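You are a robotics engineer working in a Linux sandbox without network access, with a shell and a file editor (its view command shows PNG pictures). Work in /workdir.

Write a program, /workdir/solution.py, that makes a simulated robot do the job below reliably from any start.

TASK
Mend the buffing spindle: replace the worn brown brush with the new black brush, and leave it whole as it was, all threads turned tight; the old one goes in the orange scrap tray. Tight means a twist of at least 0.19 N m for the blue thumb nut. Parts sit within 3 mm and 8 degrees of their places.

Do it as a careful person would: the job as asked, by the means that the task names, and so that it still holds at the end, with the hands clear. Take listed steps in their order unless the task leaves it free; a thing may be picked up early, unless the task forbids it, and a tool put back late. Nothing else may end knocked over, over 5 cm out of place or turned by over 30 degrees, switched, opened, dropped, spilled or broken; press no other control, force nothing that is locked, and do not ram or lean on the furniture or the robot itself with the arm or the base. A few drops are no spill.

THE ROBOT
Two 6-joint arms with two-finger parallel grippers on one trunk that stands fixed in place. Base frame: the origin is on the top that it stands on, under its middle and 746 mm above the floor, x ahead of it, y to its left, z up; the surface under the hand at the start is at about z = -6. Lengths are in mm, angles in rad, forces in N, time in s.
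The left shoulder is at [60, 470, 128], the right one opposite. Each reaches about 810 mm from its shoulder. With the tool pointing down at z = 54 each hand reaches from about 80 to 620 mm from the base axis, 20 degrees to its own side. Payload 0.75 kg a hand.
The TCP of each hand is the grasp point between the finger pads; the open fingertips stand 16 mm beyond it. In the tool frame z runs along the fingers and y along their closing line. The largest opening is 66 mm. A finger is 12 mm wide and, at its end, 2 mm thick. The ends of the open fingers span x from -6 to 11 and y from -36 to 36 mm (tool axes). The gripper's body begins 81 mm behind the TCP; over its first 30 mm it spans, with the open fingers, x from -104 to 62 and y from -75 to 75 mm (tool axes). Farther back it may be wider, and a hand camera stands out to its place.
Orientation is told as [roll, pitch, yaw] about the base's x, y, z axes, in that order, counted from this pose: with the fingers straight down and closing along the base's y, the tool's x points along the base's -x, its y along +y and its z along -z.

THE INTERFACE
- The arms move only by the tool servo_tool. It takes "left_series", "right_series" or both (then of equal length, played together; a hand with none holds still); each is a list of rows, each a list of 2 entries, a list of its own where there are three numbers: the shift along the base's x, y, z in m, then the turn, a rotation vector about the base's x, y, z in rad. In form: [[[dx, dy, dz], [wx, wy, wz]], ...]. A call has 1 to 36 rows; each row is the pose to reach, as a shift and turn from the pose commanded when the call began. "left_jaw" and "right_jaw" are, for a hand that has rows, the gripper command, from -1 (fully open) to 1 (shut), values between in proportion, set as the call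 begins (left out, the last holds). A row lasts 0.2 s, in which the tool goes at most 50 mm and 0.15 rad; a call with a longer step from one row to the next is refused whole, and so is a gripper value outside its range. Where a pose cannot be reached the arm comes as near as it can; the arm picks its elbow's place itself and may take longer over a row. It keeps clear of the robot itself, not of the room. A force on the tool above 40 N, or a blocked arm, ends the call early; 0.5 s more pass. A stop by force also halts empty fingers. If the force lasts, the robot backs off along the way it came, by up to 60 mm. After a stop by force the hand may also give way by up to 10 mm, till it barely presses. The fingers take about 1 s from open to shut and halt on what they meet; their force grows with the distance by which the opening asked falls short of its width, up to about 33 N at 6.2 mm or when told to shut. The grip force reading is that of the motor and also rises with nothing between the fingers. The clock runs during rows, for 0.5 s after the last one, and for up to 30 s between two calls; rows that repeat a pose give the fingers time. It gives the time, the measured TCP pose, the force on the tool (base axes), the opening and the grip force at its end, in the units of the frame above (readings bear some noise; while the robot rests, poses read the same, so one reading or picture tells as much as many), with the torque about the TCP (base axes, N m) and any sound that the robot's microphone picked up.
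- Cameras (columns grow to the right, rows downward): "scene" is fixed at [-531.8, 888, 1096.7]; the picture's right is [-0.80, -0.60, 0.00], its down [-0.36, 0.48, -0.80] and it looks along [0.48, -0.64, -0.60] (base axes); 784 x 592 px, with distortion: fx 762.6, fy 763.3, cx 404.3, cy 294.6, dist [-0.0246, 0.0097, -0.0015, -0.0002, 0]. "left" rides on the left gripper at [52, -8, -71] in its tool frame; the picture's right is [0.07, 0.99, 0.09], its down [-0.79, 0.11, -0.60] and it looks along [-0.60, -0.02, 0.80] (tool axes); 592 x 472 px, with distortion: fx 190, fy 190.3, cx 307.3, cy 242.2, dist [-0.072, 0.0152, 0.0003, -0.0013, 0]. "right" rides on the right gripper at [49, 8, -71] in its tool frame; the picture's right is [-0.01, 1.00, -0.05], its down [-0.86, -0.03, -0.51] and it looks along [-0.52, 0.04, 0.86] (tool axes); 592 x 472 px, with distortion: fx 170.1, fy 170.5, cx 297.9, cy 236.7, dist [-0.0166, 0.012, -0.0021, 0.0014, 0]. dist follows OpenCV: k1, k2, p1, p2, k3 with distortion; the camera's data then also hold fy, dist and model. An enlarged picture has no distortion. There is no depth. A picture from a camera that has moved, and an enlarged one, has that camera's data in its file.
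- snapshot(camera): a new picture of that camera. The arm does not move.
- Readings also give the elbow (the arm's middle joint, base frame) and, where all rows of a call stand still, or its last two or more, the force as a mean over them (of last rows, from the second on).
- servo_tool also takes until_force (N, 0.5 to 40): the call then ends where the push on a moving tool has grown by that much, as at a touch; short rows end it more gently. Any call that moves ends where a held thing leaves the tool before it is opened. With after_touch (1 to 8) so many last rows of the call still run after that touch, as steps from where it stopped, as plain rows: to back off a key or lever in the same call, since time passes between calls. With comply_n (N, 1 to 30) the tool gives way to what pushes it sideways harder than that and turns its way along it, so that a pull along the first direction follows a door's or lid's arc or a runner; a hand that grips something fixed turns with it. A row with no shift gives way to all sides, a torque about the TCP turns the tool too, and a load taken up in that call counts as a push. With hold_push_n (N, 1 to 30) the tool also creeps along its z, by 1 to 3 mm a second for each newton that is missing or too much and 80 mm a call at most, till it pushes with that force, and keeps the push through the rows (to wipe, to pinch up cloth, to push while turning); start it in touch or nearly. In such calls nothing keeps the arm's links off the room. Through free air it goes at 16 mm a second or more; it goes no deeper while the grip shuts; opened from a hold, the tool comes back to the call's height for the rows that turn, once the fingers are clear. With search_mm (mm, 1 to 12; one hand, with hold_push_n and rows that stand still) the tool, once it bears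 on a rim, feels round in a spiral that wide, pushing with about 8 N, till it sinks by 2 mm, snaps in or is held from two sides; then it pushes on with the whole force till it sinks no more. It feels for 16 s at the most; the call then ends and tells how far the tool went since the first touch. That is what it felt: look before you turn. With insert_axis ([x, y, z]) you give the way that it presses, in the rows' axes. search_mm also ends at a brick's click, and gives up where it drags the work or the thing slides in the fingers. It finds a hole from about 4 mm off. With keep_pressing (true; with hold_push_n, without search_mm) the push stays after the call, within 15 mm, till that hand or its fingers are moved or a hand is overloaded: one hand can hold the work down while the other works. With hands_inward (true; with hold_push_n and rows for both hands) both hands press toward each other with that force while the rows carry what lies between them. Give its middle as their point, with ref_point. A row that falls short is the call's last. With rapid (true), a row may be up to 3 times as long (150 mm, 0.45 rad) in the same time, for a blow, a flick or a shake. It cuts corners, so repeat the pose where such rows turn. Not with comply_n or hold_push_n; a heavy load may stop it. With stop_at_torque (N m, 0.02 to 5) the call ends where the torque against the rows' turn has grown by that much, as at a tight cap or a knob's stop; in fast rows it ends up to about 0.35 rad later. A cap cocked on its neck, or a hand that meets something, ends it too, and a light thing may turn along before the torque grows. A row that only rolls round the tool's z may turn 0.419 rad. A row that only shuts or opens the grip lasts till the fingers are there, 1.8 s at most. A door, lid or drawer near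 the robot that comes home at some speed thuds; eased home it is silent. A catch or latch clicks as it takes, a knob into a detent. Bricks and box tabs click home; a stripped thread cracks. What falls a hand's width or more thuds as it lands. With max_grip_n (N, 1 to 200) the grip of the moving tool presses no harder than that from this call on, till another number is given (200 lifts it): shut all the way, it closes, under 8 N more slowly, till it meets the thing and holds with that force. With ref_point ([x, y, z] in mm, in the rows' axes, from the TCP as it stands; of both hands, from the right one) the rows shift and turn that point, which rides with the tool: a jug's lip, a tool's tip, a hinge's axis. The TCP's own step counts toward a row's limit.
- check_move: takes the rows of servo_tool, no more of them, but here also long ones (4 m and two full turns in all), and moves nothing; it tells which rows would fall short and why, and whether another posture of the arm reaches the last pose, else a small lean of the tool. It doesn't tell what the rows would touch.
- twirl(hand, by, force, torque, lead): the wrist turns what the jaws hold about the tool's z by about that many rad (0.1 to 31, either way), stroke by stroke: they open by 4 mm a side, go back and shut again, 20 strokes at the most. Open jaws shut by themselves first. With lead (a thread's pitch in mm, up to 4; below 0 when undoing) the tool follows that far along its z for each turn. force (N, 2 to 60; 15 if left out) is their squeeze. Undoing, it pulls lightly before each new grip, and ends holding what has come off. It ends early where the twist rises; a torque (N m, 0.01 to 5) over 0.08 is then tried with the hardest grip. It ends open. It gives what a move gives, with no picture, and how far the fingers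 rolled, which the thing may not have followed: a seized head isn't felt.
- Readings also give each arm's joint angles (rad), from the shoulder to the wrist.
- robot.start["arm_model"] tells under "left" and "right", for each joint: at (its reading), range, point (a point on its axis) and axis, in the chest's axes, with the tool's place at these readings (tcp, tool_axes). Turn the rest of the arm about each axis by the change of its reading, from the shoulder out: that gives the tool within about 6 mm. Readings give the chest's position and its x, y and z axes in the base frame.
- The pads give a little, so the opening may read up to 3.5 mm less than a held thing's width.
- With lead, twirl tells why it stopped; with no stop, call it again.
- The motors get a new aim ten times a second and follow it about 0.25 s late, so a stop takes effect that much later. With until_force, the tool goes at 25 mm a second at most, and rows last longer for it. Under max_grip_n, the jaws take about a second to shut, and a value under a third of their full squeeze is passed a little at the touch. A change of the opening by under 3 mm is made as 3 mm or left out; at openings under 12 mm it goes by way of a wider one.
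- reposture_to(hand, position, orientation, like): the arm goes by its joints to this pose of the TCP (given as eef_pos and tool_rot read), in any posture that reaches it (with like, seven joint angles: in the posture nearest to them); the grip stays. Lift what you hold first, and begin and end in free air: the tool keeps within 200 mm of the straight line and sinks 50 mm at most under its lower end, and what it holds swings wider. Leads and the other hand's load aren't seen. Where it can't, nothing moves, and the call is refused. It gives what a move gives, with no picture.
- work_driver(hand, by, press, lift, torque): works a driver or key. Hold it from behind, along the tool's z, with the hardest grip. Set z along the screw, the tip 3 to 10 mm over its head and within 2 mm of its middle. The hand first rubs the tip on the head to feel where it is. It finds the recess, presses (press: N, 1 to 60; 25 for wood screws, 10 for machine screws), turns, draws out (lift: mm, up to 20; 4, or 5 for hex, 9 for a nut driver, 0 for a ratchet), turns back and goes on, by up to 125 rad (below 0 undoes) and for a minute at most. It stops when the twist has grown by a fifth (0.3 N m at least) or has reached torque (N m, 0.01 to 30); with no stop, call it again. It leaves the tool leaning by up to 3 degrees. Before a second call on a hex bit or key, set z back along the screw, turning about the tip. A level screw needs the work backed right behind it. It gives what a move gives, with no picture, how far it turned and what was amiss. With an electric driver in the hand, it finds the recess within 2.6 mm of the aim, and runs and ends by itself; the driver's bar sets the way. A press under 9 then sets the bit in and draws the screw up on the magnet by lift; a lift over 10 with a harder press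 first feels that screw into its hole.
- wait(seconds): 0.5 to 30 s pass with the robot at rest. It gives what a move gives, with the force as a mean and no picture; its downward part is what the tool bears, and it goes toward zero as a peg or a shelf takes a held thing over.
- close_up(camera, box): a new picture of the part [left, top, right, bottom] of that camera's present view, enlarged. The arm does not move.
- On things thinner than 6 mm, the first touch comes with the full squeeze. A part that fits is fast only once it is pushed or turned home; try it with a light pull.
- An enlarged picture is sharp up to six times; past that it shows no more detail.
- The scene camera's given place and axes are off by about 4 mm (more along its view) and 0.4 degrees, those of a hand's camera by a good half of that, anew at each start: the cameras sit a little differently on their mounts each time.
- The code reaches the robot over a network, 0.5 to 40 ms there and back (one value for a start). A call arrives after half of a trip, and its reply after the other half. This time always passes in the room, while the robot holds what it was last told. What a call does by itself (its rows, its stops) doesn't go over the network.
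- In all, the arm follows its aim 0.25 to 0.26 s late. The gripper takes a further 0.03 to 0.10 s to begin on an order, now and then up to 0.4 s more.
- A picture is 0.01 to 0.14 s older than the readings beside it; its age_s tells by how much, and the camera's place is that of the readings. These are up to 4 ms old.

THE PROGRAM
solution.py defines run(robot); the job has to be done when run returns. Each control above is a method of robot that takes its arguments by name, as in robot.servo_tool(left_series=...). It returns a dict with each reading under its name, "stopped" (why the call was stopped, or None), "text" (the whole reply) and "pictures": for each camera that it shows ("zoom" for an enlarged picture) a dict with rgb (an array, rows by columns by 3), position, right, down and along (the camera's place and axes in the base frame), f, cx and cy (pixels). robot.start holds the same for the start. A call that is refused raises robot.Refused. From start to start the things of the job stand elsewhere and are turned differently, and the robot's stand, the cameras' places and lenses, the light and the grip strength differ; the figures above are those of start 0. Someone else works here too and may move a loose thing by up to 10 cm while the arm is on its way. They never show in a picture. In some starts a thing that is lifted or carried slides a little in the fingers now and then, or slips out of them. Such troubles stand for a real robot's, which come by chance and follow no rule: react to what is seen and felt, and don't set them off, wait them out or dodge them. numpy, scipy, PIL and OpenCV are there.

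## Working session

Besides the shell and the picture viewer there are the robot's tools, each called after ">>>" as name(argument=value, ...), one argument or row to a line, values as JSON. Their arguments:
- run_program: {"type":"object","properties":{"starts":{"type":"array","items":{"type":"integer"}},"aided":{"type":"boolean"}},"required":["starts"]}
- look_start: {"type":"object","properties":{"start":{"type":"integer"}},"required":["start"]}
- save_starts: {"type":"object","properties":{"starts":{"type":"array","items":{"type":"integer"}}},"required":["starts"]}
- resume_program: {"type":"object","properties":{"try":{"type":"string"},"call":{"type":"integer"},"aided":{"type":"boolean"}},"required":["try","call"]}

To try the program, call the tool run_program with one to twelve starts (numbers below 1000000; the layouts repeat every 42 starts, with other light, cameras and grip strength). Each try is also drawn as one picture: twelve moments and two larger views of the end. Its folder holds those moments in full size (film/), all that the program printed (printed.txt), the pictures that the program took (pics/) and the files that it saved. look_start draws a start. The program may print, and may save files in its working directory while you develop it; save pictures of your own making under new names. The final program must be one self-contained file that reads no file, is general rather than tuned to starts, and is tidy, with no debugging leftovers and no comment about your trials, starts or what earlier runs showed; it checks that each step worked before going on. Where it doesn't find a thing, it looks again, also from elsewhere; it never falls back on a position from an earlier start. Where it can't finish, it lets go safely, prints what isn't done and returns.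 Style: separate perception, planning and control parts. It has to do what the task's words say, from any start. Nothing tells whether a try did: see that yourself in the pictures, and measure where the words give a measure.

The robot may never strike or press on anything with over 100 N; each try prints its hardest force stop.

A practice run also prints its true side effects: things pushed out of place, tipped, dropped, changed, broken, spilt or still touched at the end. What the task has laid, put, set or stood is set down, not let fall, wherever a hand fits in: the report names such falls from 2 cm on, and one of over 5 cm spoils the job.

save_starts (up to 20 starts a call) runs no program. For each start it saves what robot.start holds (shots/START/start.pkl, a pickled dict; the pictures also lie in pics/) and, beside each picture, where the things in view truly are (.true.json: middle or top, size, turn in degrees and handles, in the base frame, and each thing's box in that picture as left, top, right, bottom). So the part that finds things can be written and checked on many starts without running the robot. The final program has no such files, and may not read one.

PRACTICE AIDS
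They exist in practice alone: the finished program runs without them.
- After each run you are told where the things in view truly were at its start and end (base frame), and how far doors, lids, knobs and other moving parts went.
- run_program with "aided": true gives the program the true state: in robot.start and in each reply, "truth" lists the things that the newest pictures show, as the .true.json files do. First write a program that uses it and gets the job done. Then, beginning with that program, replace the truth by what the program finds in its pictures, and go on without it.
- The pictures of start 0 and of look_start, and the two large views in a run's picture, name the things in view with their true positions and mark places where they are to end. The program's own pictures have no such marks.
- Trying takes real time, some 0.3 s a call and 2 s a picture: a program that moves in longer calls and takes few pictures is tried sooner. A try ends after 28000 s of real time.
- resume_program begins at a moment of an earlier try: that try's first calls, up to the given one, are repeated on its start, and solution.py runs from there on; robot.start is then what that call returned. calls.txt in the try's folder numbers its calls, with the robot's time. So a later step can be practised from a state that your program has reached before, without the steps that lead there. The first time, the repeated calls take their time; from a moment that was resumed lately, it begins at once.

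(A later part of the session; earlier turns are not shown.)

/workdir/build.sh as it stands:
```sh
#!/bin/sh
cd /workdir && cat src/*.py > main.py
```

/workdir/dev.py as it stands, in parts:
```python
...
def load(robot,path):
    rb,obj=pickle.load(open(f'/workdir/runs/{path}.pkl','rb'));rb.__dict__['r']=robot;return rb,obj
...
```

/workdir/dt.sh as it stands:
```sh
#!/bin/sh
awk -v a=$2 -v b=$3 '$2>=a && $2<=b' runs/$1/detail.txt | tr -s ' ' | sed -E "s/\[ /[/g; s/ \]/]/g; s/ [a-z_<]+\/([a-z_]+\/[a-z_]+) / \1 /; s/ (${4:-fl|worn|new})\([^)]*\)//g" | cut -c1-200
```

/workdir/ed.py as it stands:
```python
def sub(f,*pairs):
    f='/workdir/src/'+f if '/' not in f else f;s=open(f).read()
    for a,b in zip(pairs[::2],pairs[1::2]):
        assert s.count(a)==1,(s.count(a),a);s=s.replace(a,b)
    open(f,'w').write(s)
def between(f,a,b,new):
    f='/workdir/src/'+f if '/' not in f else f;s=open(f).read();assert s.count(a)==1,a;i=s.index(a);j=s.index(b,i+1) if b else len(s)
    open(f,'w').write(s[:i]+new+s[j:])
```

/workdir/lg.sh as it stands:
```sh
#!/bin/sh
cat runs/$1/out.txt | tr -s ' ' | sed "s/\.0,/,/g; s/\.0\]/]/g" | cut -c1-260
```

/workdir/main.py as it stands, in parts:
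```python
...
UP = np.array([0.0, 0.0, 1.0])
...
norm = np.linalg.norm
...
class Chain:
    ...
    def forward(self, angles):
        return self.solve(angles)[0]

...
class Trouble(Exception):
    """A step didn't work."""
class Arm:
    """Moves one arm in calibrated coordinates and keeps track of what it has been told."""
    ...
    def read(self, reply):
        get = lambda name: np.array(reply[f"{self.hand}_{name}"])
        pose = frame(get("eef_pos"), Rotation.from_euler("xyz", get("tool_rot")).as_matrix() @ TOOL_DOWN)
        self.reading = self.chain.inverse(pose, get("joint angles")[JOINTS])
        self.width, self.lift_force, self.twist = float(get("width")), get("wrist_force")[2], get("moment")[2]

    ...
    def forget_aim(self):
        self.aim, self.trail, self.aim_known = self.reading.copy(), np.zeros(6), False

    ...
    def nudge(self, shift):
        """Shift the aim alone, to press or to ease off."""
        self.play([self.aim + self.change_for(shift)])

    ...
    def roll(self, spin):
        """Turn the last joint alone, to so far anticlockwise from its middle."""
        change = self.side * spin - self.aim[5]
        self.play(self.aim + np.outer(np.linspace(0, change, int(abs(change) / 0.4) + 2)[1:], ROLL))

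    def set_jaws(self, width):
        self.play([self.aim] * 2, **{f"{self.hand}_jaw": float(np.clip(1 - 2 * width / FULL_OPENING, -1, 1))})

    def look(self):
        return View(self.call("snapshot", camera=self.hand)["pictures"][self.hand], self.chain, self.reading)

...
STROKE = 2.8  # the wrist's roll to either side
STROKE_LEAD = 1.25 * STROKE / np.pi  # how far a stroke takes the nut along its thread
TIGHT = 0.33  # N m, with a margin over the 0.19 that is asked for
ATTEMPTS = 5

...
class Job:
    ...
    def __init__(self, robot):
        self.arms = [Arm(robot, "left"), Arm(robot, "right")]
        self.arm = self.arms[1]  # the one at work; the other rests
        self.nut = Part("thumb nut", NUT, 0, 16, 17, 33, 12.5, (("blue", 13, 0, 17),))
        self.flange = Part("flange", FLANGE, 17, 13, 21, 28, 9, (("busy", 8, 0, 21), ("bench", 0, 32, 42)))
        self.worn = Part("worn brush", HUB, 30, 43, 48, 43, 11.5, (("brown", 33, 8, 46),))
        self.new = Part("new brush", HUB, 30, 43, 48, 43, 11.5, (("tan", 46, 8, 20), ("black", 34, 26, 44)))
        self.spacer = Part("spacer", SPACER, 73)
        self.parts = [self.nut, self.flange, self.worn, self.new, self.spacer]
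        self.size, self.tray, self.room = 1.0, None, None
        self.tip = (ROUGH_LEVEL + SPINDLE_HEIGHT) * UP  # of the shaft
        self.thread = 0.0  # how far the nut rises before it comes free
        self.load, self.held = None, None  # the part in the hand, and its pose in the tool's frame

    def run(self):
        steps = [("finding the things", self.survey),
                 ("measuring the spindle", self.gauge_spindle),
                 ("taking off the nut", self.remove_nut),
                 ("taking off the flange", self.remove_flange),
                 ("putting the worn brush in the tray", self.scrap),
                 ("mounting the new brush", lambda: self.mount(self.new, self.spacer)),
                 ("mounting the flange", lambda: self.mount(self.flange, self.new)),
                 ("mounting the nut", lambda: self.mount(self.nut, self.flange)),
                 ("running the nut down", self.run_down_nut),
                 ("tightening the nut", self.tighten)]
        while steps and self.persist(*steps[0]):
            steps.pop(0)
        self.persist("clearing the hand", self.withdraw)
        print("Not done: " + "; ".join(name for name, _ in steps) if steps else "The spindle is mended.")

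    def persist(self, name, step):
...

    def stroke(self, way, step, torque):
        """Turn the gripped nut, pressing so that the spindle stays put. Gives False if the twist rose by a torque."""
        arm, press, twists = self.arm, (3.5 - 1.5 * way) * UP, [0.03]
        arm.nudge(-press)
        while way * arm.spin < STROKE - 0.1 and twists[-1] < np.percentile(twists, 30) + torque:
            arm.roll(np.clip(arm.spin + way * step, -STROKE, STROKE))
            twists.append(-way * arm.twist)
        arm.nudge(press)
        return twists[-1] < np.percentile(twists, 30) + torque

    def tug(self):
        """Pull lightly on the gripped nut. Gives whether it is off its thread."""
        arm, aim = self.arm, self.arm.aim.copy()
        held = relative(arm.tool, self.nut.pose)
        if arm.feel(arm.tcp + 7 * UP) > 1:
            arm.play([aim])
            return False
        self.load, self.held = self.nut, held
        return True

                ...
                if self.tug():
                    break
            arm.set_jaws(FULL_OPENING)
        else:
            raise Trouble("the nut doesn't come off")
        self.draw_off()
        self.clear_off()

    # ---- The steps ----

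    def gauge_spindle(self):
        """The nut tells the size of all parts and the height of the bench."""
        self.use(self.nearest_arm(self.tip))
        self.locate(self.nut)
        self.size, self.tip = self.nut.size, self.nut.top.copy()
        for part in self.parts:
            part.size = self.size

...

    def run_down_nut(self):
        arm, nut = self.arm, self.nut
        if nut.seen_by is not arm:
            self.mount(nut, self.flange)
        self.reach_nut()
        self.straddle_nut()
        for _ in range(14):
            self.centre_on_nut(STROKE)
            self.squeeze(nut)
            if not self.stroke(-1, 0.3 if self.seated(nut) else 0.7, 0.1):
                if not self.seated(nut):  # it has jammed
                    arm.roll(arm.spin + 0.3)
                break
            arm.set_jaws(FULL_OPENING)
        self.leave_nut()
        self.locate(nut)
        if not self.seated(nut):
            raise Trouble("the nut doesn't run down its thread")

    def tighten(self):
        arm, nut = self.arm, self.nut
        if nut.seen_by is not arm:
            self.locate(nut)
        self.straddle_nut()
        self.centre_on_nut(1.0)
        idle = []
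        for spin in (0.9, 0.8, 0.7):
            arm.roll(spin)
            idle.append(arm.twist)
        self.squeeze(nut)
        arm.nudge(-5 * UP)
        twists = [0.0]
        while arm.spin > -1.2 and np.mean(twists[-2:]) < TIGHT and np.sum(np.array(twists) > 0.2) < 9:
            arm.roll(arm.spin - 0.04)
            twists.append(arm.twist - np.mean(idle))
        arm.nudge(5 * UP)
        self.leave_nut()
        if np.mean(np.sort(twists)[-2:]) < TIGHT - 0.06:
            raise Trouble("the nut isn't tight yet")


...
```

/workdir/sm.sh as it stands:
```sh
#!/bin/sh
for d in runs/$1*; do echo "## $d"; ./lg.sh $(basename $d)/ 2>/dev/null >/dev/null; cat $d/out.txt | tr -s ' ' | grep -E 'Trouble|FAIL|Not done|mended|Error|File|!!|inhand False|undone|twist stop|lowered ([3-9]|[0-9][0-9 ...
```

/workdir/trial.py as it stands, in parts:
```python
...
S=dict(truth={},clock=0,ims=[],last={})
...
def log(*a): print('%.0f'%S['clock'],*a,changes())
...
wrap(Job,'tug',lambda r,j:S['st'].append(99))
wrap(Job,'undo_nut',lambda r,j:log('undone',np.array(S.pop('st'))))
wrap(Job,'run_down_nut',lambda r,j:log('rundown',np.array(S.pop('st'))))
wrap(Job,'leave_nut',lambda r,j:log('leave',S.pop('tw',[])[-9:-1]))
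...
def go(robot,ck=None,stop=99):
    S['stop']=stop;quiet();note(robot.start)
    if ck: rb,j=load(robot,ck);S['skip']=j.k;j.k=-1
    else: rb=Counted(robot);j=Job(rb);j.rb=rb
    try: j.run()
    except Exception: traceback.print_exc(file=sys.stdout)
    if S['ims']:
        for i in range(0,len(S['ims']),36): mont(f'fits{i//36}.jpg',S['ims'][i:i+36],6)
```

```bash
cd /workdir; ./lg.sh 033_start102 | tail -9; ./dt.sh 033_start102 835 900 | cut -c1-150| tail -50; grep -v servo_tool runs/032_start102/calls.txt | tail -32 | tr '\n' ';'
```

```text
679 == 8 running the nut down call 433 
845 twist stop [7, 2, 13] nut(253,25,130 t0) fl(254,25,114 t0) new(254,26,86 t0) SP(253,25,67 t0 y-55)
849 leave [3, 5, 3, 3, 2, 7, 2, 13] 
855 measure l thumb nut [245.7 24. 134.9] d [-1.5 0. -0.3] t0.6 k0.993 miss0.3 
855 rundown [7.9 6.5 5.9 4.6 3.6 2.4 1.2 0.3] 
855 == 9 tightening the nut call 596 
879 leave [16, 21, 18, 25, 28, 33, 34, 36] 
879 == 10 clearing the hand call 620 
The spindle is mended.
574 835 stroke/roll [246.6 23.7 138.2] [0.2 -0.3] q2.2 lag [0 14 8 0 2 -284] F [1 -3 2] M0.07 w31.7 nut(254,25,130 t0 y-9)
575 836 stroke/roll [246.6 23.7 138.1] [0.1 -0.3] q1.9 lag [0 16 6 1 4 -287] F [2 -3 3] M0.03 w31.7 nut(254,25,130 t0 y-26)
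576 837 stroke/roll [246.6 23.8 138.1] [0.1 -0.4] q1.6 lag [0 14 9 1 1 -288] F [2 -4 3] M0.04 w31.5 nut(254,25,130 t0 y-43)
577 838 stroke/roll [246.6 23.9 138.] [0.1 -0.3] q1.3 lag [0 14 9 1 2 -289] F [2 -4 3] M0.02 w31.5 nut(254,25,130 t0 y-60)
578 838 stroke/roll [246.7 23.9 137.9] [0.1 -0.4] q1.0 lag [-1 13 11 2 -1 -294] F [3 -6 6] M-0.01 w31.5 nut(254,25,130 t0 y-78)
579 839 stroke/roll [246.8 24. 137.9] [0.1 -0.5] q0.7 lag [-1 13 12 2 -1 -292] F [3 -7 6] M0.03 w31.5 nut(254,25,130 t0 y-95)
580 840 stroke/roll [246.8 24. 137.9] [0.2 -0.5] q0.4 lag [-1 12 12 1 -1 -286] F [2 -3 -1] M0.05 w31.5 nut(254,25,130 t0 y-111)
581 840 stroke/roll [246.9 24. 137.9] [-0. -0.5] q0.1 lag [-2 13 11 4 0 -288] F [2 -3 0] M0.03 w31.4 nut(254,25,130 t0 y-129)
582 841 stroke/roll [247. 24. 137.8] [-0. -0.5] q-0.2 lag [-2 13 11 3 -1 -288] F [2 -4 1] M0.03 w31.4 nut(254,25,130 t0 y-146)
583 842 stroke/roll [247. 23.9 137.7] [0. -0.6] q-0.5 lag [-2 13 12 3 -2 -288] F [4 -6 2] M0.02 w31.4 nut(254,25,130 t0 y-163)
584 843 stroke/roll [247.2 24. 137.7] [-0. -0.5] q-0.8 lag [-2 14 11 3 -1 -287] F [1 2 0] M0.07 w31.2 nut(254,25,130 t0 y-179)
585 843 stroke/roll [247.3 24. 137.5] [-0. -0.6] q-1.1 lag [-3 13 13 3 -3 -289] F [2 -5 0] M0.02 w31.2 nut(254,25,130 t0 y164)
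586 844 stroke/roll [247.3 23.9 137.5] [-0. -0.6] q-1.4 lag [-3 13 12 3 -3 -279] F [0 -2 1] M0.13 w31.0 nut(254,25,130 t0 y148)
587 845 stroke/nudge [246.4 24.1 137.7] [-0.1 -0.2] q-1.4 lag [0 16 7 1 5 7] F [-2 4 -6] M-0.04 w31.0 nut(253,25,130 t0 y147) SP(253,25,67 t0 y-55)
588 846 back_o/set_ja [245.9 24.8 138.9] [-0.1 0.] q-1.4 lag [0 17 17 1 -2 1] F [-2 4 -3] M0.01 w46.1
589 847 back_o/rise_t [246.1 25.2 163.9] [-0.4 0.5] q-1.4 lag [-1 17 -65 2 90 0] F [0 0 -4] M-0.03 w46.1
590 849 leave_/roll [246.5 23.8 166.3] [-0.1 0.2] q-0.0 lag [0 24 15 1 -4 1399] F [4 -10 0] M0.00 w46.1
591 850 go/travel [246.5 24.4 181.1] [-0.2 0.2] q-0.1 lag [-1 23 -32 2 45 -74] F [0 -1 -4] M-0.02 w46.1
592 851 measur/roll [246.9 24. 182.8] [-0.1 0.1] q1.5 lag [-1 26 14 3 -2 1574] F [1 -1 -4] M0.00 w46.1
594 854 measur/roll [246.6 23.9 184.] [-0.2 0.1] q-1.5 lag [0 26 10 2 2 -2992] F [2 -4 -1] M0.00 w46.1
596 855 measur/roll [246.9 23.5 183.9] [-0.1 0.] q-0.0 lag [0 26 10 2 0 1499] F [6 -10 3] M0.03 w46.1
597 856 stradd/set_ja [246.9 23.4 183.9] [-0. -0.1] q0.0 lag [0 25 12 2 -3 1] F [4 -10 2] M0.05 w65.9
598 859 stradd/settle [247.1 24. 156.6] [0. -0.] q-0.1 lag [0 24 104 1 -93 -93] F [6 -12 2] M-0.02 w65.9
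600 862 stradd/settle [244.7 24.2 140.] [0. -0.1] q-0.1 lag [2 27 68 2 -62 7] F [1 -3 1] M-0.04 w65.9
601 863 centre/roll [244.6 24.5 140.] [0. 0.1] q1.0 lag [-1 7 12 2 -2 1068] F [-1 3 -2] M0.01 w65.9
603 865 centre/settle [245.3 23.4 137.6] [0.1 -0.2] q1.0 lag [-1 9 17 2 -14 -4] F [2 -4 3] M-0.03 w65.9
604 866 tighte/roll [245. 23.3 137.5] [0.1 -0.2] q0.9 lag [2 4 17 2 -7 -95] F [0 0 1] M0.01 w65.9
605 866 tighte/roll [245.1 24.1 137.4] [0.2 0.] q0.8 lag [2 3 18 -1 -5 -96] F [-3 8 -1] M0.01 w65.9
606 867 tighte/roll [244.7 23.9 137.4] [0. 0.] q0.7 lag [2 4 17 1 -4 -94] F [-2 6 -1] M0.02 w65.9
607 869 squeez/set_ja [244.8 24. 137.4] [0. 0.] q0.7 lag [2 4 17 1 -4 4] F [-2 3 1] M-0.04 w32.3
608 869 tighte/nudge [244.8 23.9 137.3] [-0. -0.1] q0.7 lag [1 3 18 3 -6 3] F [1 -3 11] M0.01 w32.3
609 870 tighte/roll [244.8 24. 137.3] [0.1 -0.2] q0.7 lag [1 -2 9 2 5 -23] F [2 -2 12] M0.16 w32.3 nut(253,25,130 t0 y145)
610 871 tighte/roll [244.8 24. 137.3] [0.1 -0.2] q0.6 lag [2 -1 8 1 6 -11] F [-1 2 10] M0.21 w32.3 nut(253,25,130 t0 y144)
611 872 tighte/roll [244.8 24. 137.3] [0.1 -0.2] q0.6 lag [2 -2 10 1 5 -10] F [0 -2 12] M0.18 w32.3 nut(253,25,130 t0 y141)
612 872 tighte/roll [244.9 24. 137.3] [0.1 -0.3] q0.6 lag [1 -2 11 2 3 -8] F [-2 0 10] M0.25 w32.3 nut(253,25,130 t0 y139)
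613 873 tighte/roll [244.9 24. 137.3] [0.2 -0.3] q0.5 lag [2 -2 11 1 3 -5] F [-2 2 10] M0.28 w32.3 nut(253,25,130 t0 y137)
614 874 tighte/roll [244.9 24.1 137.3] [0.2 -0.3] q0.5 lag [1 -3 11 1 3 1] F [-2 3 10] M0.33 w32.3 nut(253,25,130 t0 y135)
615 874 tighte/roll [244.9 24.1 137.3] [0.2 -0.3] q0.5 lag [2 -3 12 1 2 8] F [-1 2 10] M0.34 w32.3 nut(253,25,130 t0 y133)
616 875 tighte/roll [245. 24.1 137.3] [0.1 -0.3] q0.4 lag [1 -2 10 2 4 11] F [-2 3 9] M0.36 w32.3 nut(253,25,130 t0 y131)
617 876 tighte/nudge [245. 24.2 137.3] [0.1 -0.2] q0.4 lag [1 -2 10 1 5 49] F [-4 8 0] M0.34 w32.3
618 877 back_o/set_ja [244.8 24.2 137.3] [0.1 -0.2] q0.4 lag [1 0 24 2 -11 -1] F [-2 3 0] M0.02 w47.4
619 878 back_o/rise_t [244.8 24.9 163.6] [-0.1 0.4] q0.4 lag [1 -2 -62 1 88 0] F [1 -1 -3] M0.02 w47.4
620 879 leave_/roll [245.2 24.4 165.2] [-0.1 0.4] q0.0 lag [1 28 17 0 -2 -375] F [3 -5 -2] M0.02 w47.4
621 880 travel/rise_t [245.2 24.8 178.4] [-0. 0.2] q0.0 lag [0 24 -20 1 37 2] F [1 -1 -4] M0.01 w47.4
622 884 go/travel [237.4 370.9 302.4] [1.8 -1.] q-0.1 lag [-667 -924 715 1 210 -79] F [3 -2 4] M0.04 w47.4
397 610.2 s close_up;401 615.3 s close_up;408 631.6 s close_up;411 636.8 s close_up;434 671.9 s close_up;436 674.2 s close_up;440 679.6 s close_up;443 684.2 s close_up;457 699.3 s close_up;473 719.1 s close_up;488 736.4 s close_up;505 758.3 s close_up;523 776.6 s close_up;525 778.9 s close_up;529 784.2 s close_up;532 787.8 s close_up;595 837.7 s close_up;597 840.0 s close_up;601 844.9 s close_up;604 848.5 s close_up;669 902.2 s close_up;671 904.5 s close_up;675 909.5 s close_up;678 913.3 s close_up;741 962.4 s close_up;743 964.7 s close_up;747 969.6 s close_up;750 973.2 s close_up;813 1022.7 s close_up;815 1025.0 s close_up;819 1030.0 s close_up;822 1033.6 s close_up;
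```

```bash
cd /workdir; sed -n 505,545p runs/032_start102/calls.txt | tr '\n' ';'; cat > solution.py <<'E'
def run(robot):
    def do(tag,row,n=1,**k):
        r=robot.servo_tool(left_series=[row]*n,**k)
        t={t['name']:t for t in r.get('truth',[])}
        print(tag,'q%.2f'%r['left_joint angles'][6],'M%.2f'%r['left_moment'][2],'F%.0f'%r['left_wrist_force'][2],'w',r['left_width'],'g',r['left_grasp_force'],*[(t[n]['yaw']) for n in('blue thumb nut','buffing spindle') if n in t],end=' | ')
    for i in range(3): do('idle',[[0,0,0],[0,0,-0.1]])
    do('sq',[[0,0,0],[0,0,0]],2,left_jaw=1)
    do('press',[[0,0,-0.005],[0,0,0]])
    for i in range(30): do('',[[0,0,0],[0,0,-0.04]])
E
```

```text
505 758.3 s close_up;506 759.8 s servo_tool;507 760.5 s servo_tool;508 761.4 s servo_tool;509 762.6 s servo_tool;510 763.5 s servo_tool;511 764.4 s servo_tool;512 765.3 s servo_tool;513 766.3 s servo_tool;514 767.2 s servo_tool;515 768.1 s servo_tool;516 768.9 s servo_tool;517 769.6 s servo_tool;518 770.7 s servo_tool;519 772.0 s servo_tool;520 774.0 s servo_tool;521 775.3 s servo_tool;522 776.6 s servo_tool;523 776.6 s close_up;524 778.9 s servo_tool;525 778.9 s close_up;526 780.3 s servo_tool;527 781.7 s servo_tool;528 784.2 s servo_tool;529 784.2 s close_up;530 786.6 s servo_tool;531 787.7 s servo_tool;532 787.8 s close_up;533 788.6 s servo_tool;534 789.4 s servo_tool;535 790.1 s servo_tool;536 791.7 s servo_tool;537 792.4 s servo_tool;538 793.1 s servo_tool;539 793.8 s servo_tool;540 794.6 s servo_tool;541 795.3 s servo_tool;542 796.0 s servo_tool;543 796.7 s servo_tool;544 797.5 s servo_tool;545 798.2 s servo_tool;
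```

>>> resume_program(
  try="032_start102",
  call=532,
  aided=true,
)

```text
start 102: the program ran to its end; ended at 814 s after 35 calls; force stops 0; side effects: bs nut is still touched; picture: runs/034_start102/film.png
truly, at the start (base frame, mm): buffing spindle middle [253.0, 21.0, 67.0], turned -58.0 degrees; cotton buffing wheel middle [253.0, 21.0, 38.0], turned -58.0 degrees; new black brush middle [393.0, 293.0, 26.0], turned 167.0 degrees; clamp flange middle [253.0, 21.0, 114.0], turned -58.0 degrees; blue thumb nut middle [253.0, 21.0, 132.0], turned -137.0 degrees; worn brown brush middle [253.0, 21.0, 86.0], turned -58.0 degrees; scrap top [331.0, -156.0, -1.0], turned -56.0 degrees; brush board middle [393.0, 254.0, 6.0], turned -78.0 degrees; orange scrap tray middle [331.0, -156.0, 11.0], turned -56.0 degrees; leaflet middle [594.0, 63.0, 128.0], turned -86.0 degrees; red plug middle [255.0, -434.0, 1.0], turned 45.0 degrees; red plug middle [193.0, -498.0, 1.0], turned 68.0 degrees
truly, at the end (base frame, mm): buffing spindle middle [253.0, 20.0, 67.0], turned -59.0 degrees; cotton buffing wheel middle [253.0, 20.0, 38.0], turned -58.0 degrees; new black brush middle [253.0, 20.0, 86.0], turned 131.0 degrees; clamp flange middle [253.0, 20.0, 114.0], turned -44.0 degrees; blue thumb nut middle [253.0, 20.0, 132.0], turned -117.0 degrees; worn brown brush middle [329.0, -153.0, 21.0], turned -82.0 degrees; scrap top [331.0, -156.0, -1.0], turned -56.0 degrees; orange scrap tray middle [331.0, -156.0, 11.0], turned -56.0 degrees; red plug middle [255.0, -434.0, 1.0], turned 45.0 degrees; brush board middle [393.0, 254.0, 6.0], turned -78.0 degrees; red plug middle [193.0, -498.0, 1.0], turned 68.0 degrees; red lead middle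 [296.0, -525.0, -3.0]; leaflet middle [594.0, 63.0, 128.0], turned -86.0 degrees
idle q0.90 M0.01 F-2 w 65.9 g 0.1 -51.0 -59.0 | idle q0.81 M0.01 F-0 w 65.9 g 0.0 -51.0 -59.0 | idle q0.70 M0.01 F-1 w 65.9 g 0.2 -51.0 -59.0 | sq q0.70 M0.03 F0 w 31.4 g 33.4 -51.0 -59.0 | press q0.70 M0.01 F12 w 31.4 g 32.5 -51.0 -59.0 |  q0.67 M0.02 F12 w 31.2 g 33.1 -53.0 -59.0 |  q0.63 M0.07 F12 w 31.2 g 33.5 -55.0 -59.0 |  q0.58 M0.06 F5 w 31.2 g 33.0 -58.0 -59.0 |  q0.55 M0.06 F4 w 31.2 g 33.0 -60.0 -59.0 |  q0.50 M0.07 F4 w 31.2 g 32.6 -62.0 -59.0 |  q0.47 M0.07 F2 w 31.2 g 33.0 -64.0 -59.0 |  q0.42 M0.05 F4 w 31.2 g 33.3 -66.0 -59.0 |  q0.38 M0.09 F3 w 31.2 g 33.3 -69.0 -59.0 |  q0.34 M0.02 F4 w 31.2 g 32.4 -71.0 -59.0 |  q0.31 M0.02 F6 w 31.2 g 33.1 -73.0 -59.0 |  q0.27 M0.07 F9 w 31.2 g 32.8 -75.0 -59.0 |  q0.23 M0.03 F3 w 31.2 g 33.1 -77.0 -59.0 |  q0.19 M0.07 F4 w 31.0 g 32.9 -79.0 -59.0 |  q0.15 M0.05 F7 w 31.0 g 32.7 -82.0 -59.0 |  q0.11 M0.06 F7 w 31.0 g 33.2 -84.0 -59.0 |  q0.07 M0.04 F3 w 31.0 g 33.1 -86.0 -59.0 |  q0.02 M0.03 F3 w 31.0 g 33.3 -89.0 -59.0 |  q-0.02 M0.03 F5 w 31.0 g 33.1 -91.0 -59.0 |  q-0.06 M0.02 F4 w 31.0 g 33.3 -93.0 -59.0 |  q-0.10 M0.06 F3 w 31.0 g 33.3 -95.0 -59.0 |  q-0.13 M0.05 F4 w 31.0 g 33.2 -97.0 -59.0 |  q-0.17 M0.01 F3 w 31.0 g 33.4 -99.0 -59.0 |  q-0.21 M0.05 F2 w 31.0 g 32.6 -101.0 -59.0 |  q-0.25 M0.04 F2 w 31.0 g 33.2 -104.0 -59.0 |  q-0.29 M0.00 F3 w 31.0 g 33.1 -106.0 -59.0 |  q-0.33 M0.05 F3 w 31.0 g 33.3 -108.0 -59.0 |  q-0.37 M0.03 F2 w 31.0 g 32.8 -110.0 -59.0 |  q-0.41 M0.07 F2 w 31.0 g 33.1 -112.0 -59.0 |  q-0.45 M0.05 F2 w 31.0 g 33.1 -114.0 -59.0 |  q-0.49 M0.06 F2 w 31.0 g 32.9 -116.0 -59.0 |
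```

```bash
cd /workdir; cat > tw.py <<'E'
import re,glob,sys,numpy as np
np.set_printoptions(precision=0,suppress=True,linewidth=200)
for d in sorted(glob.glob('runs/03[01]*')):
    t8=[float(l.split()[0]) for l in open(d+'/out.txt') if '== 8' in l][0]
    up=[];dn=[];idle=[];first=[];prev='';ti=[]
    for l in open(d+'/detail.txt'):
        m=float(re.search(r' M(\S+)',l)[1])*100;t=float(l.split()[1]);w=float(re.search(r' w([\d.]+)',l)[1])
        if 'stroke/roll' in l: (dn if t>t8 else up).append(m)
        if 'stroke/roll' in l and 'nudge' in prev and t>t8: first.append(m)
        if 'tighte/roll' in l: (idle if w>60 else ti).append(m)
        prev=l
    print(d[5:],'up %.0f sd%.1f'%(np.median(up),np.std(up[2:])),'dn %.0f sd%.1f'%(np.median(dn),np.std(dn[:-1])),'top',np.sort(dn[:-1])[-3:],'last',dn[-1]//1,'first max',max(first)//1,'idle %.0f'%np.mean(idle),np.array(ti).astype(int))
E
python tw.py
```

```text
Traceback (most recent call last):
  File "/workdir/tw.py", line 12, in <module>
    print(d[5:],'up %.0f sd%.1f'%(np.median(up),np.std(up[2:])),'dn %.0f sd%.1f'%(np.median(dn),np.std(dn[:-1])),'top',np.sort(dn[:-1])[-3:],'last',dn[-1]//1,'first max',max(first)//1,'idle %.0f'%np.mean(idle),np.array(ti).astype(int))
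                                                                                                                                                                          ~~~^^^^^^^
ValueError: max() iterable argument is empty
```

```bash
cd /workdir; sed -i 's/max(first)/max(first+[0])/' tw.py; python tw.py
```

```text
030_start17 up -3 sd3.3 dn 4 sd2.2 top [6. 7. 8.] last -30.0 first max 0 idle nan [-2 -3  0 13 30 34]
030_start24 up -5 sd2.4 dn 3 sd1.7 top [4. 5. 6.] last -25.0 first max 0 idle nan [ 0  0  2 22 28 33 33 36]
030_start26 up -6 sd3.0 dn 5 sd1.6 top [7. 7. 8.] last -25.0 first max 0 idle nan [ 1  2  4 26 31 36 41]
030_start30 up -7 sd3.8 dn 4 sd0.9 top [4. 4. 5.] last -29.0 first max 0 idle nan [ 3  4  2 28 36 36 38]
030_start39 up -4 sd1.2 dn 7 sd17.3 top [30. 47. 54.] last -25.0 first max 0 idle nan [ 0  0  1 22 14 21 32 44]
030_start41 up -4 sd2.1 dn 2 sd1.4 top [3. 5. 5.] last -25.0 first max 0 idle nan [-1  2  3 23 26 33 39]
030_start5 up -6 sd4.0 dn 4 sd2.1 top [4. 5. 5.] last -26.0 first max 0 idle nan [ 2  3 -3 27 30 37 38]
030_start6 up -4 sd0.5 dn 6 sd0.9 top [6. 6. 7.] last -29.0 first max 0 idle nan [ 3 -1 -1 24 27 33 35]
031_start1 up -3 sd2.8 dn 6 sd2.7 top [10. 11. 12.] last 28.0 first max 9.0 idle 4 [33 28 21  3  5 17 28 36 38]
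031_start13 up -3 sd2.4 dn 4 sd2.2 top [9. 9. 9.] last 25.0 first max 8.0 idle 1 [28 32 32 34 39]
031_start14 up -4 sd2.6 dn 4 sd2.2 top [9. 9. 9.] last 33.0 first max 7.0 idle 0 [19 26 33 36]
031_start19 up -3 sd2.7 dn 6 sd2.2 top [ 9.  9. 10.] last 27.0 first max 8.0 idle 2 [25 32 34 36 37]
031_start22 up -4 sd2.6 dn 5 sd2.2 top [8. 8. 9.] last 30.0 first max 6.0 idle -0 [13 12 28 30 28 37]
031_start28 up -4 sd2.5 dn 4 sd2.5 top [ 8.  9. 10.] last 20.0 first max 5.0 idle 2 [20 22 24 28 28 32 37 33]
031_start3 up -4 sd2.3 dn 4 sd2.4 top [ 9. 10. 11.] last 25.0 first max 25.0 idle 1 [30 30 30 34 37]
031_start34 up -4 sd2.3 dn 4 sd1.9 top [8. 8. 9.] last 25.0 first max 6.0 idle -1 [30 24 31 35]
031_start35 up -3 sd2.5 dn 4 sd2.2 top [9. 9. 9.] last 15.0 first max 5.0 idle 2 [ 5 11 14 17 18 26 27 30 33 37]
031_start38 up -4 sd2.7 dn 4 sd2.1 top [ 8.  9. 10.] last 30.0 first max 9.0 idle 2 [28 34 38]
031_start39 up -2 sd2.9 dn 3 sd2.4 top [8. 9. 9.] last 18.0 first max 6.0 idle 1 [23 24 26 28 30 37 33]
031_start9 up -5 sd2.7 dn 4 sd2.4 top [8. 9. 9.] last 26.0 first max 8.0 idle 1 [24 23 24 14  6  7 25 30 32 39]
numpy/_core/fromnumeric.py:3860: RuntimeWarning: Mean of empty slice.
  return _methods._mean(a, axis=axis, dtype=dtype,
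numpy/_core/_methods.py:144: RuntimeWarning: invalid value encountered in scalar divide
  ret = ret.dtype.type(ret / rcount)
```

```bash
cd /workdir; python - <<'E'
from ed import *
between('g_job.py','    def stroke(','    def tug(','''    def stroke(self, way, step, torque):
        """Turn the gripped nut, pressing so that the spindle stays put. Gives False if the twist rose by a torque."""
        arm, press = self.arm, (3.5 - 1.5 * way) * UP
        easy, stiff = [RUNNING], 0
        arm.nudge(-press)
        while stiff == 1 or not stiff and way * arm.spin < STROKE - 0.1:  # one stiff reading may be noise
            arm.roll(arm.spin + way * (0.03 if stiff else min(step, STROKE - way * arm.spin)))
            stiff = stiff + 1 if -way * arm.twist > np.median(easy) + torque else 0
            if not stiff:
                easy.append(-way * arm.twist)
        arm.nudge(press)
        return not stiff

''')
sub('g_job.py','''                 ("running the nut down", self.run_down_nut),
''','',
'TIGHT = 0.33  # N m, with a margin over the 0.19 that is asked for\n','RUNNING, SNUG, TIGHT = 0.04, 0.16, 0.33  # twists on the nut in N m; 0.19 is asked for\n',
'''        self.load, self.held = None''','''        self.tightness = 0.0  # the twist that the nut has last borne
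        self.load, self.held = None''')
s=open('src/g_job.py').read()
i=s.index('    def run_down_nut(');j=s.index('\ndef run(robot)')
blk=s[i:j]
blk=blk.replace('''    def run_down_nut(self):
''','''    def run_down_nut(self):
        """Screw the nut down until it meets the flange."""
''').replace('''    def tighten(self):
''','''    def wring_nut(self):
        """Turn the nut on in small steps. Gives the twist that it bore."""
''').replace('''        if np.mean(np.sort(twists)[-2:]) < TIGHT - 0.06:
            raise Trouble("the nut isn't tight yet")
''','''        return np.mean(np.sort(twists)[-2:])
''')
s=s[:i]+'''    def tighten(self):
        if self.tightness < SNUG:
            self.run_down_nut()
        self.tightness = self.wring_nut()
        if self.tightness < TIGHT - 0.06:
            raise Trouble("the nut isn't tight yet")

'''+s[j:]
s=s.replace('    # ---- The steps ----\n',blk+'    # ---- The steps ----\n')
s=s.replace('''        print("Not done: " + "; ".join(name for name, _ in steps) if steps else "The spindle is mended.")
''','''        if steps:
            print("Not done: " + "; ".join(name for name, _ in steps))
        else:
            print(f"The spindle is mended, with the nut tightened to {self.tightness:.2f} N m.")
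''')
open('src/g_job.py','w').write(s)
sub('/workdir/trial.py',"S.pop('st')))\nwrap(Job,'leave","S.pop('st',[])))\nwrap(Job,'leave") if False else None
E
./build.sh; python -c "import main"; cp main.py solution.py; grep -n "left the tool" runs/0[23]*/out.txt | cut -c1-250; cat runs/032_start104/printed.txt
```

```text
runs/031_start19/out.txt:14:335   !! left [360.4 195.2 183.1] heard: thud | stopped in row 5 (left hand): the held thing left the tool; the commanded pose is now the measured one fl(402,122,-1 t0)
runs/031_start19/out.txt:15:Trouble in taking off the flange: stopped in row 5 (left hand): the held thing left the tool; the commanded pose is now the measured one
runs/031_start22/out.txt:38:541   !! left [403.1 322.5 184.6] stopped in row 5 (left hand): the held thing left the tool; the commanded pose is now the measured one new(405,325,31 t1)
runs/031_start22/out.txt:39:Trouble in mounting the new brush: stopped in row 5 (left hand): the held thing left the tool; the commanded pose is now the measured one
runs/031_start34/out.txt:13:331   !! left [402.8  54.5 158.1] stopped in row 6 (left hand): the held thing left the tool; the commanded pose is now the measured one 
runs/031_start34/out.txt:14:Trouble in taking off the flange: stopped in row 6 (left hand): the held thing left the tool; the commanded pose is now the measured one
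runs/031_start34/out.txt:42:595   !! left [302.6 194.7 185.8] stopped in row 5 (left hand): the held thing left the tool; the commanded pose is now the measured one new(282,192,24 t18)
runs/031_start34/out.txt:43:Trouble in mounting the new brush: stopped in row 5 (left hand): the held thing left the tool; the commanded pose is now the measured one
Trouble in mounting the new brush: stopped in row 4 (left hand): the held thing left the tool; the commanded pose is now the measured one
The spindle is mended.
```

```bash
cd /workdir; cat >> trial.py <<'E'

# ---- fault injection (practice only): let go of the load somewhere along the carry ----
def inject(p=0.5,only=None):
    _play=Arm.play
    def play(a,aims,**k):
        j=S.get('job')
        if j is None or j.load is None: S['carry']=None;return _play(a,aims,**k)
        if S.get('carry') is None:
            key=(j.k,j.load.name);done=S.setdefault('dropped',set())
            S['carry']=S['rng'].uniform(30,420) if S['rng'].random()<p and key not in done and (not only or j.load.name in only) else 1e9
            done.add(key)
        pts=np.array([a.chain.forward(q)[:3,3] for q in [a.aim,*aims]]);cum=np.cumsum(norm(np.diff(pts,axis=0),axis=1))
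        if cum[-1]<S['carry']: S['carry']-=cum[-1];return _play(a,aims,**k)
        n=int(np.searchsorted(cum,S['carry']));S['carry']=1e9
        if n: _play(a,aims[:n])
        _play(a,aims[n:n+3],**{a.hand+'_jaw':float(np.clip(1-2*(a.width+8)/66,-1,1))});a.set_jaws(0);a.look()
        log('INJECT',j.load.name,a.tcp,'w',a.width);a.forget_aim();raise Trouble('injected drop')
    Arm.play=play
E
python - <<'E'
from ed import *
sub('/workdir/trial.py',"    try: j.run()\n","    S['job']=j;S['rng']=np.random.default_rng()\n    try: j.run()\n")
E
cat > solution.py <<'E'
import sys; sys.path.insert(0,"/workdir")
import trial
def run(robot): trial.inject(0.55); trial.go(robot)
E
sed -i "s/'Trouble|FAIL/'INJECT|Trouble|FAIL/" sm.sh
```

```text
(no output)
```

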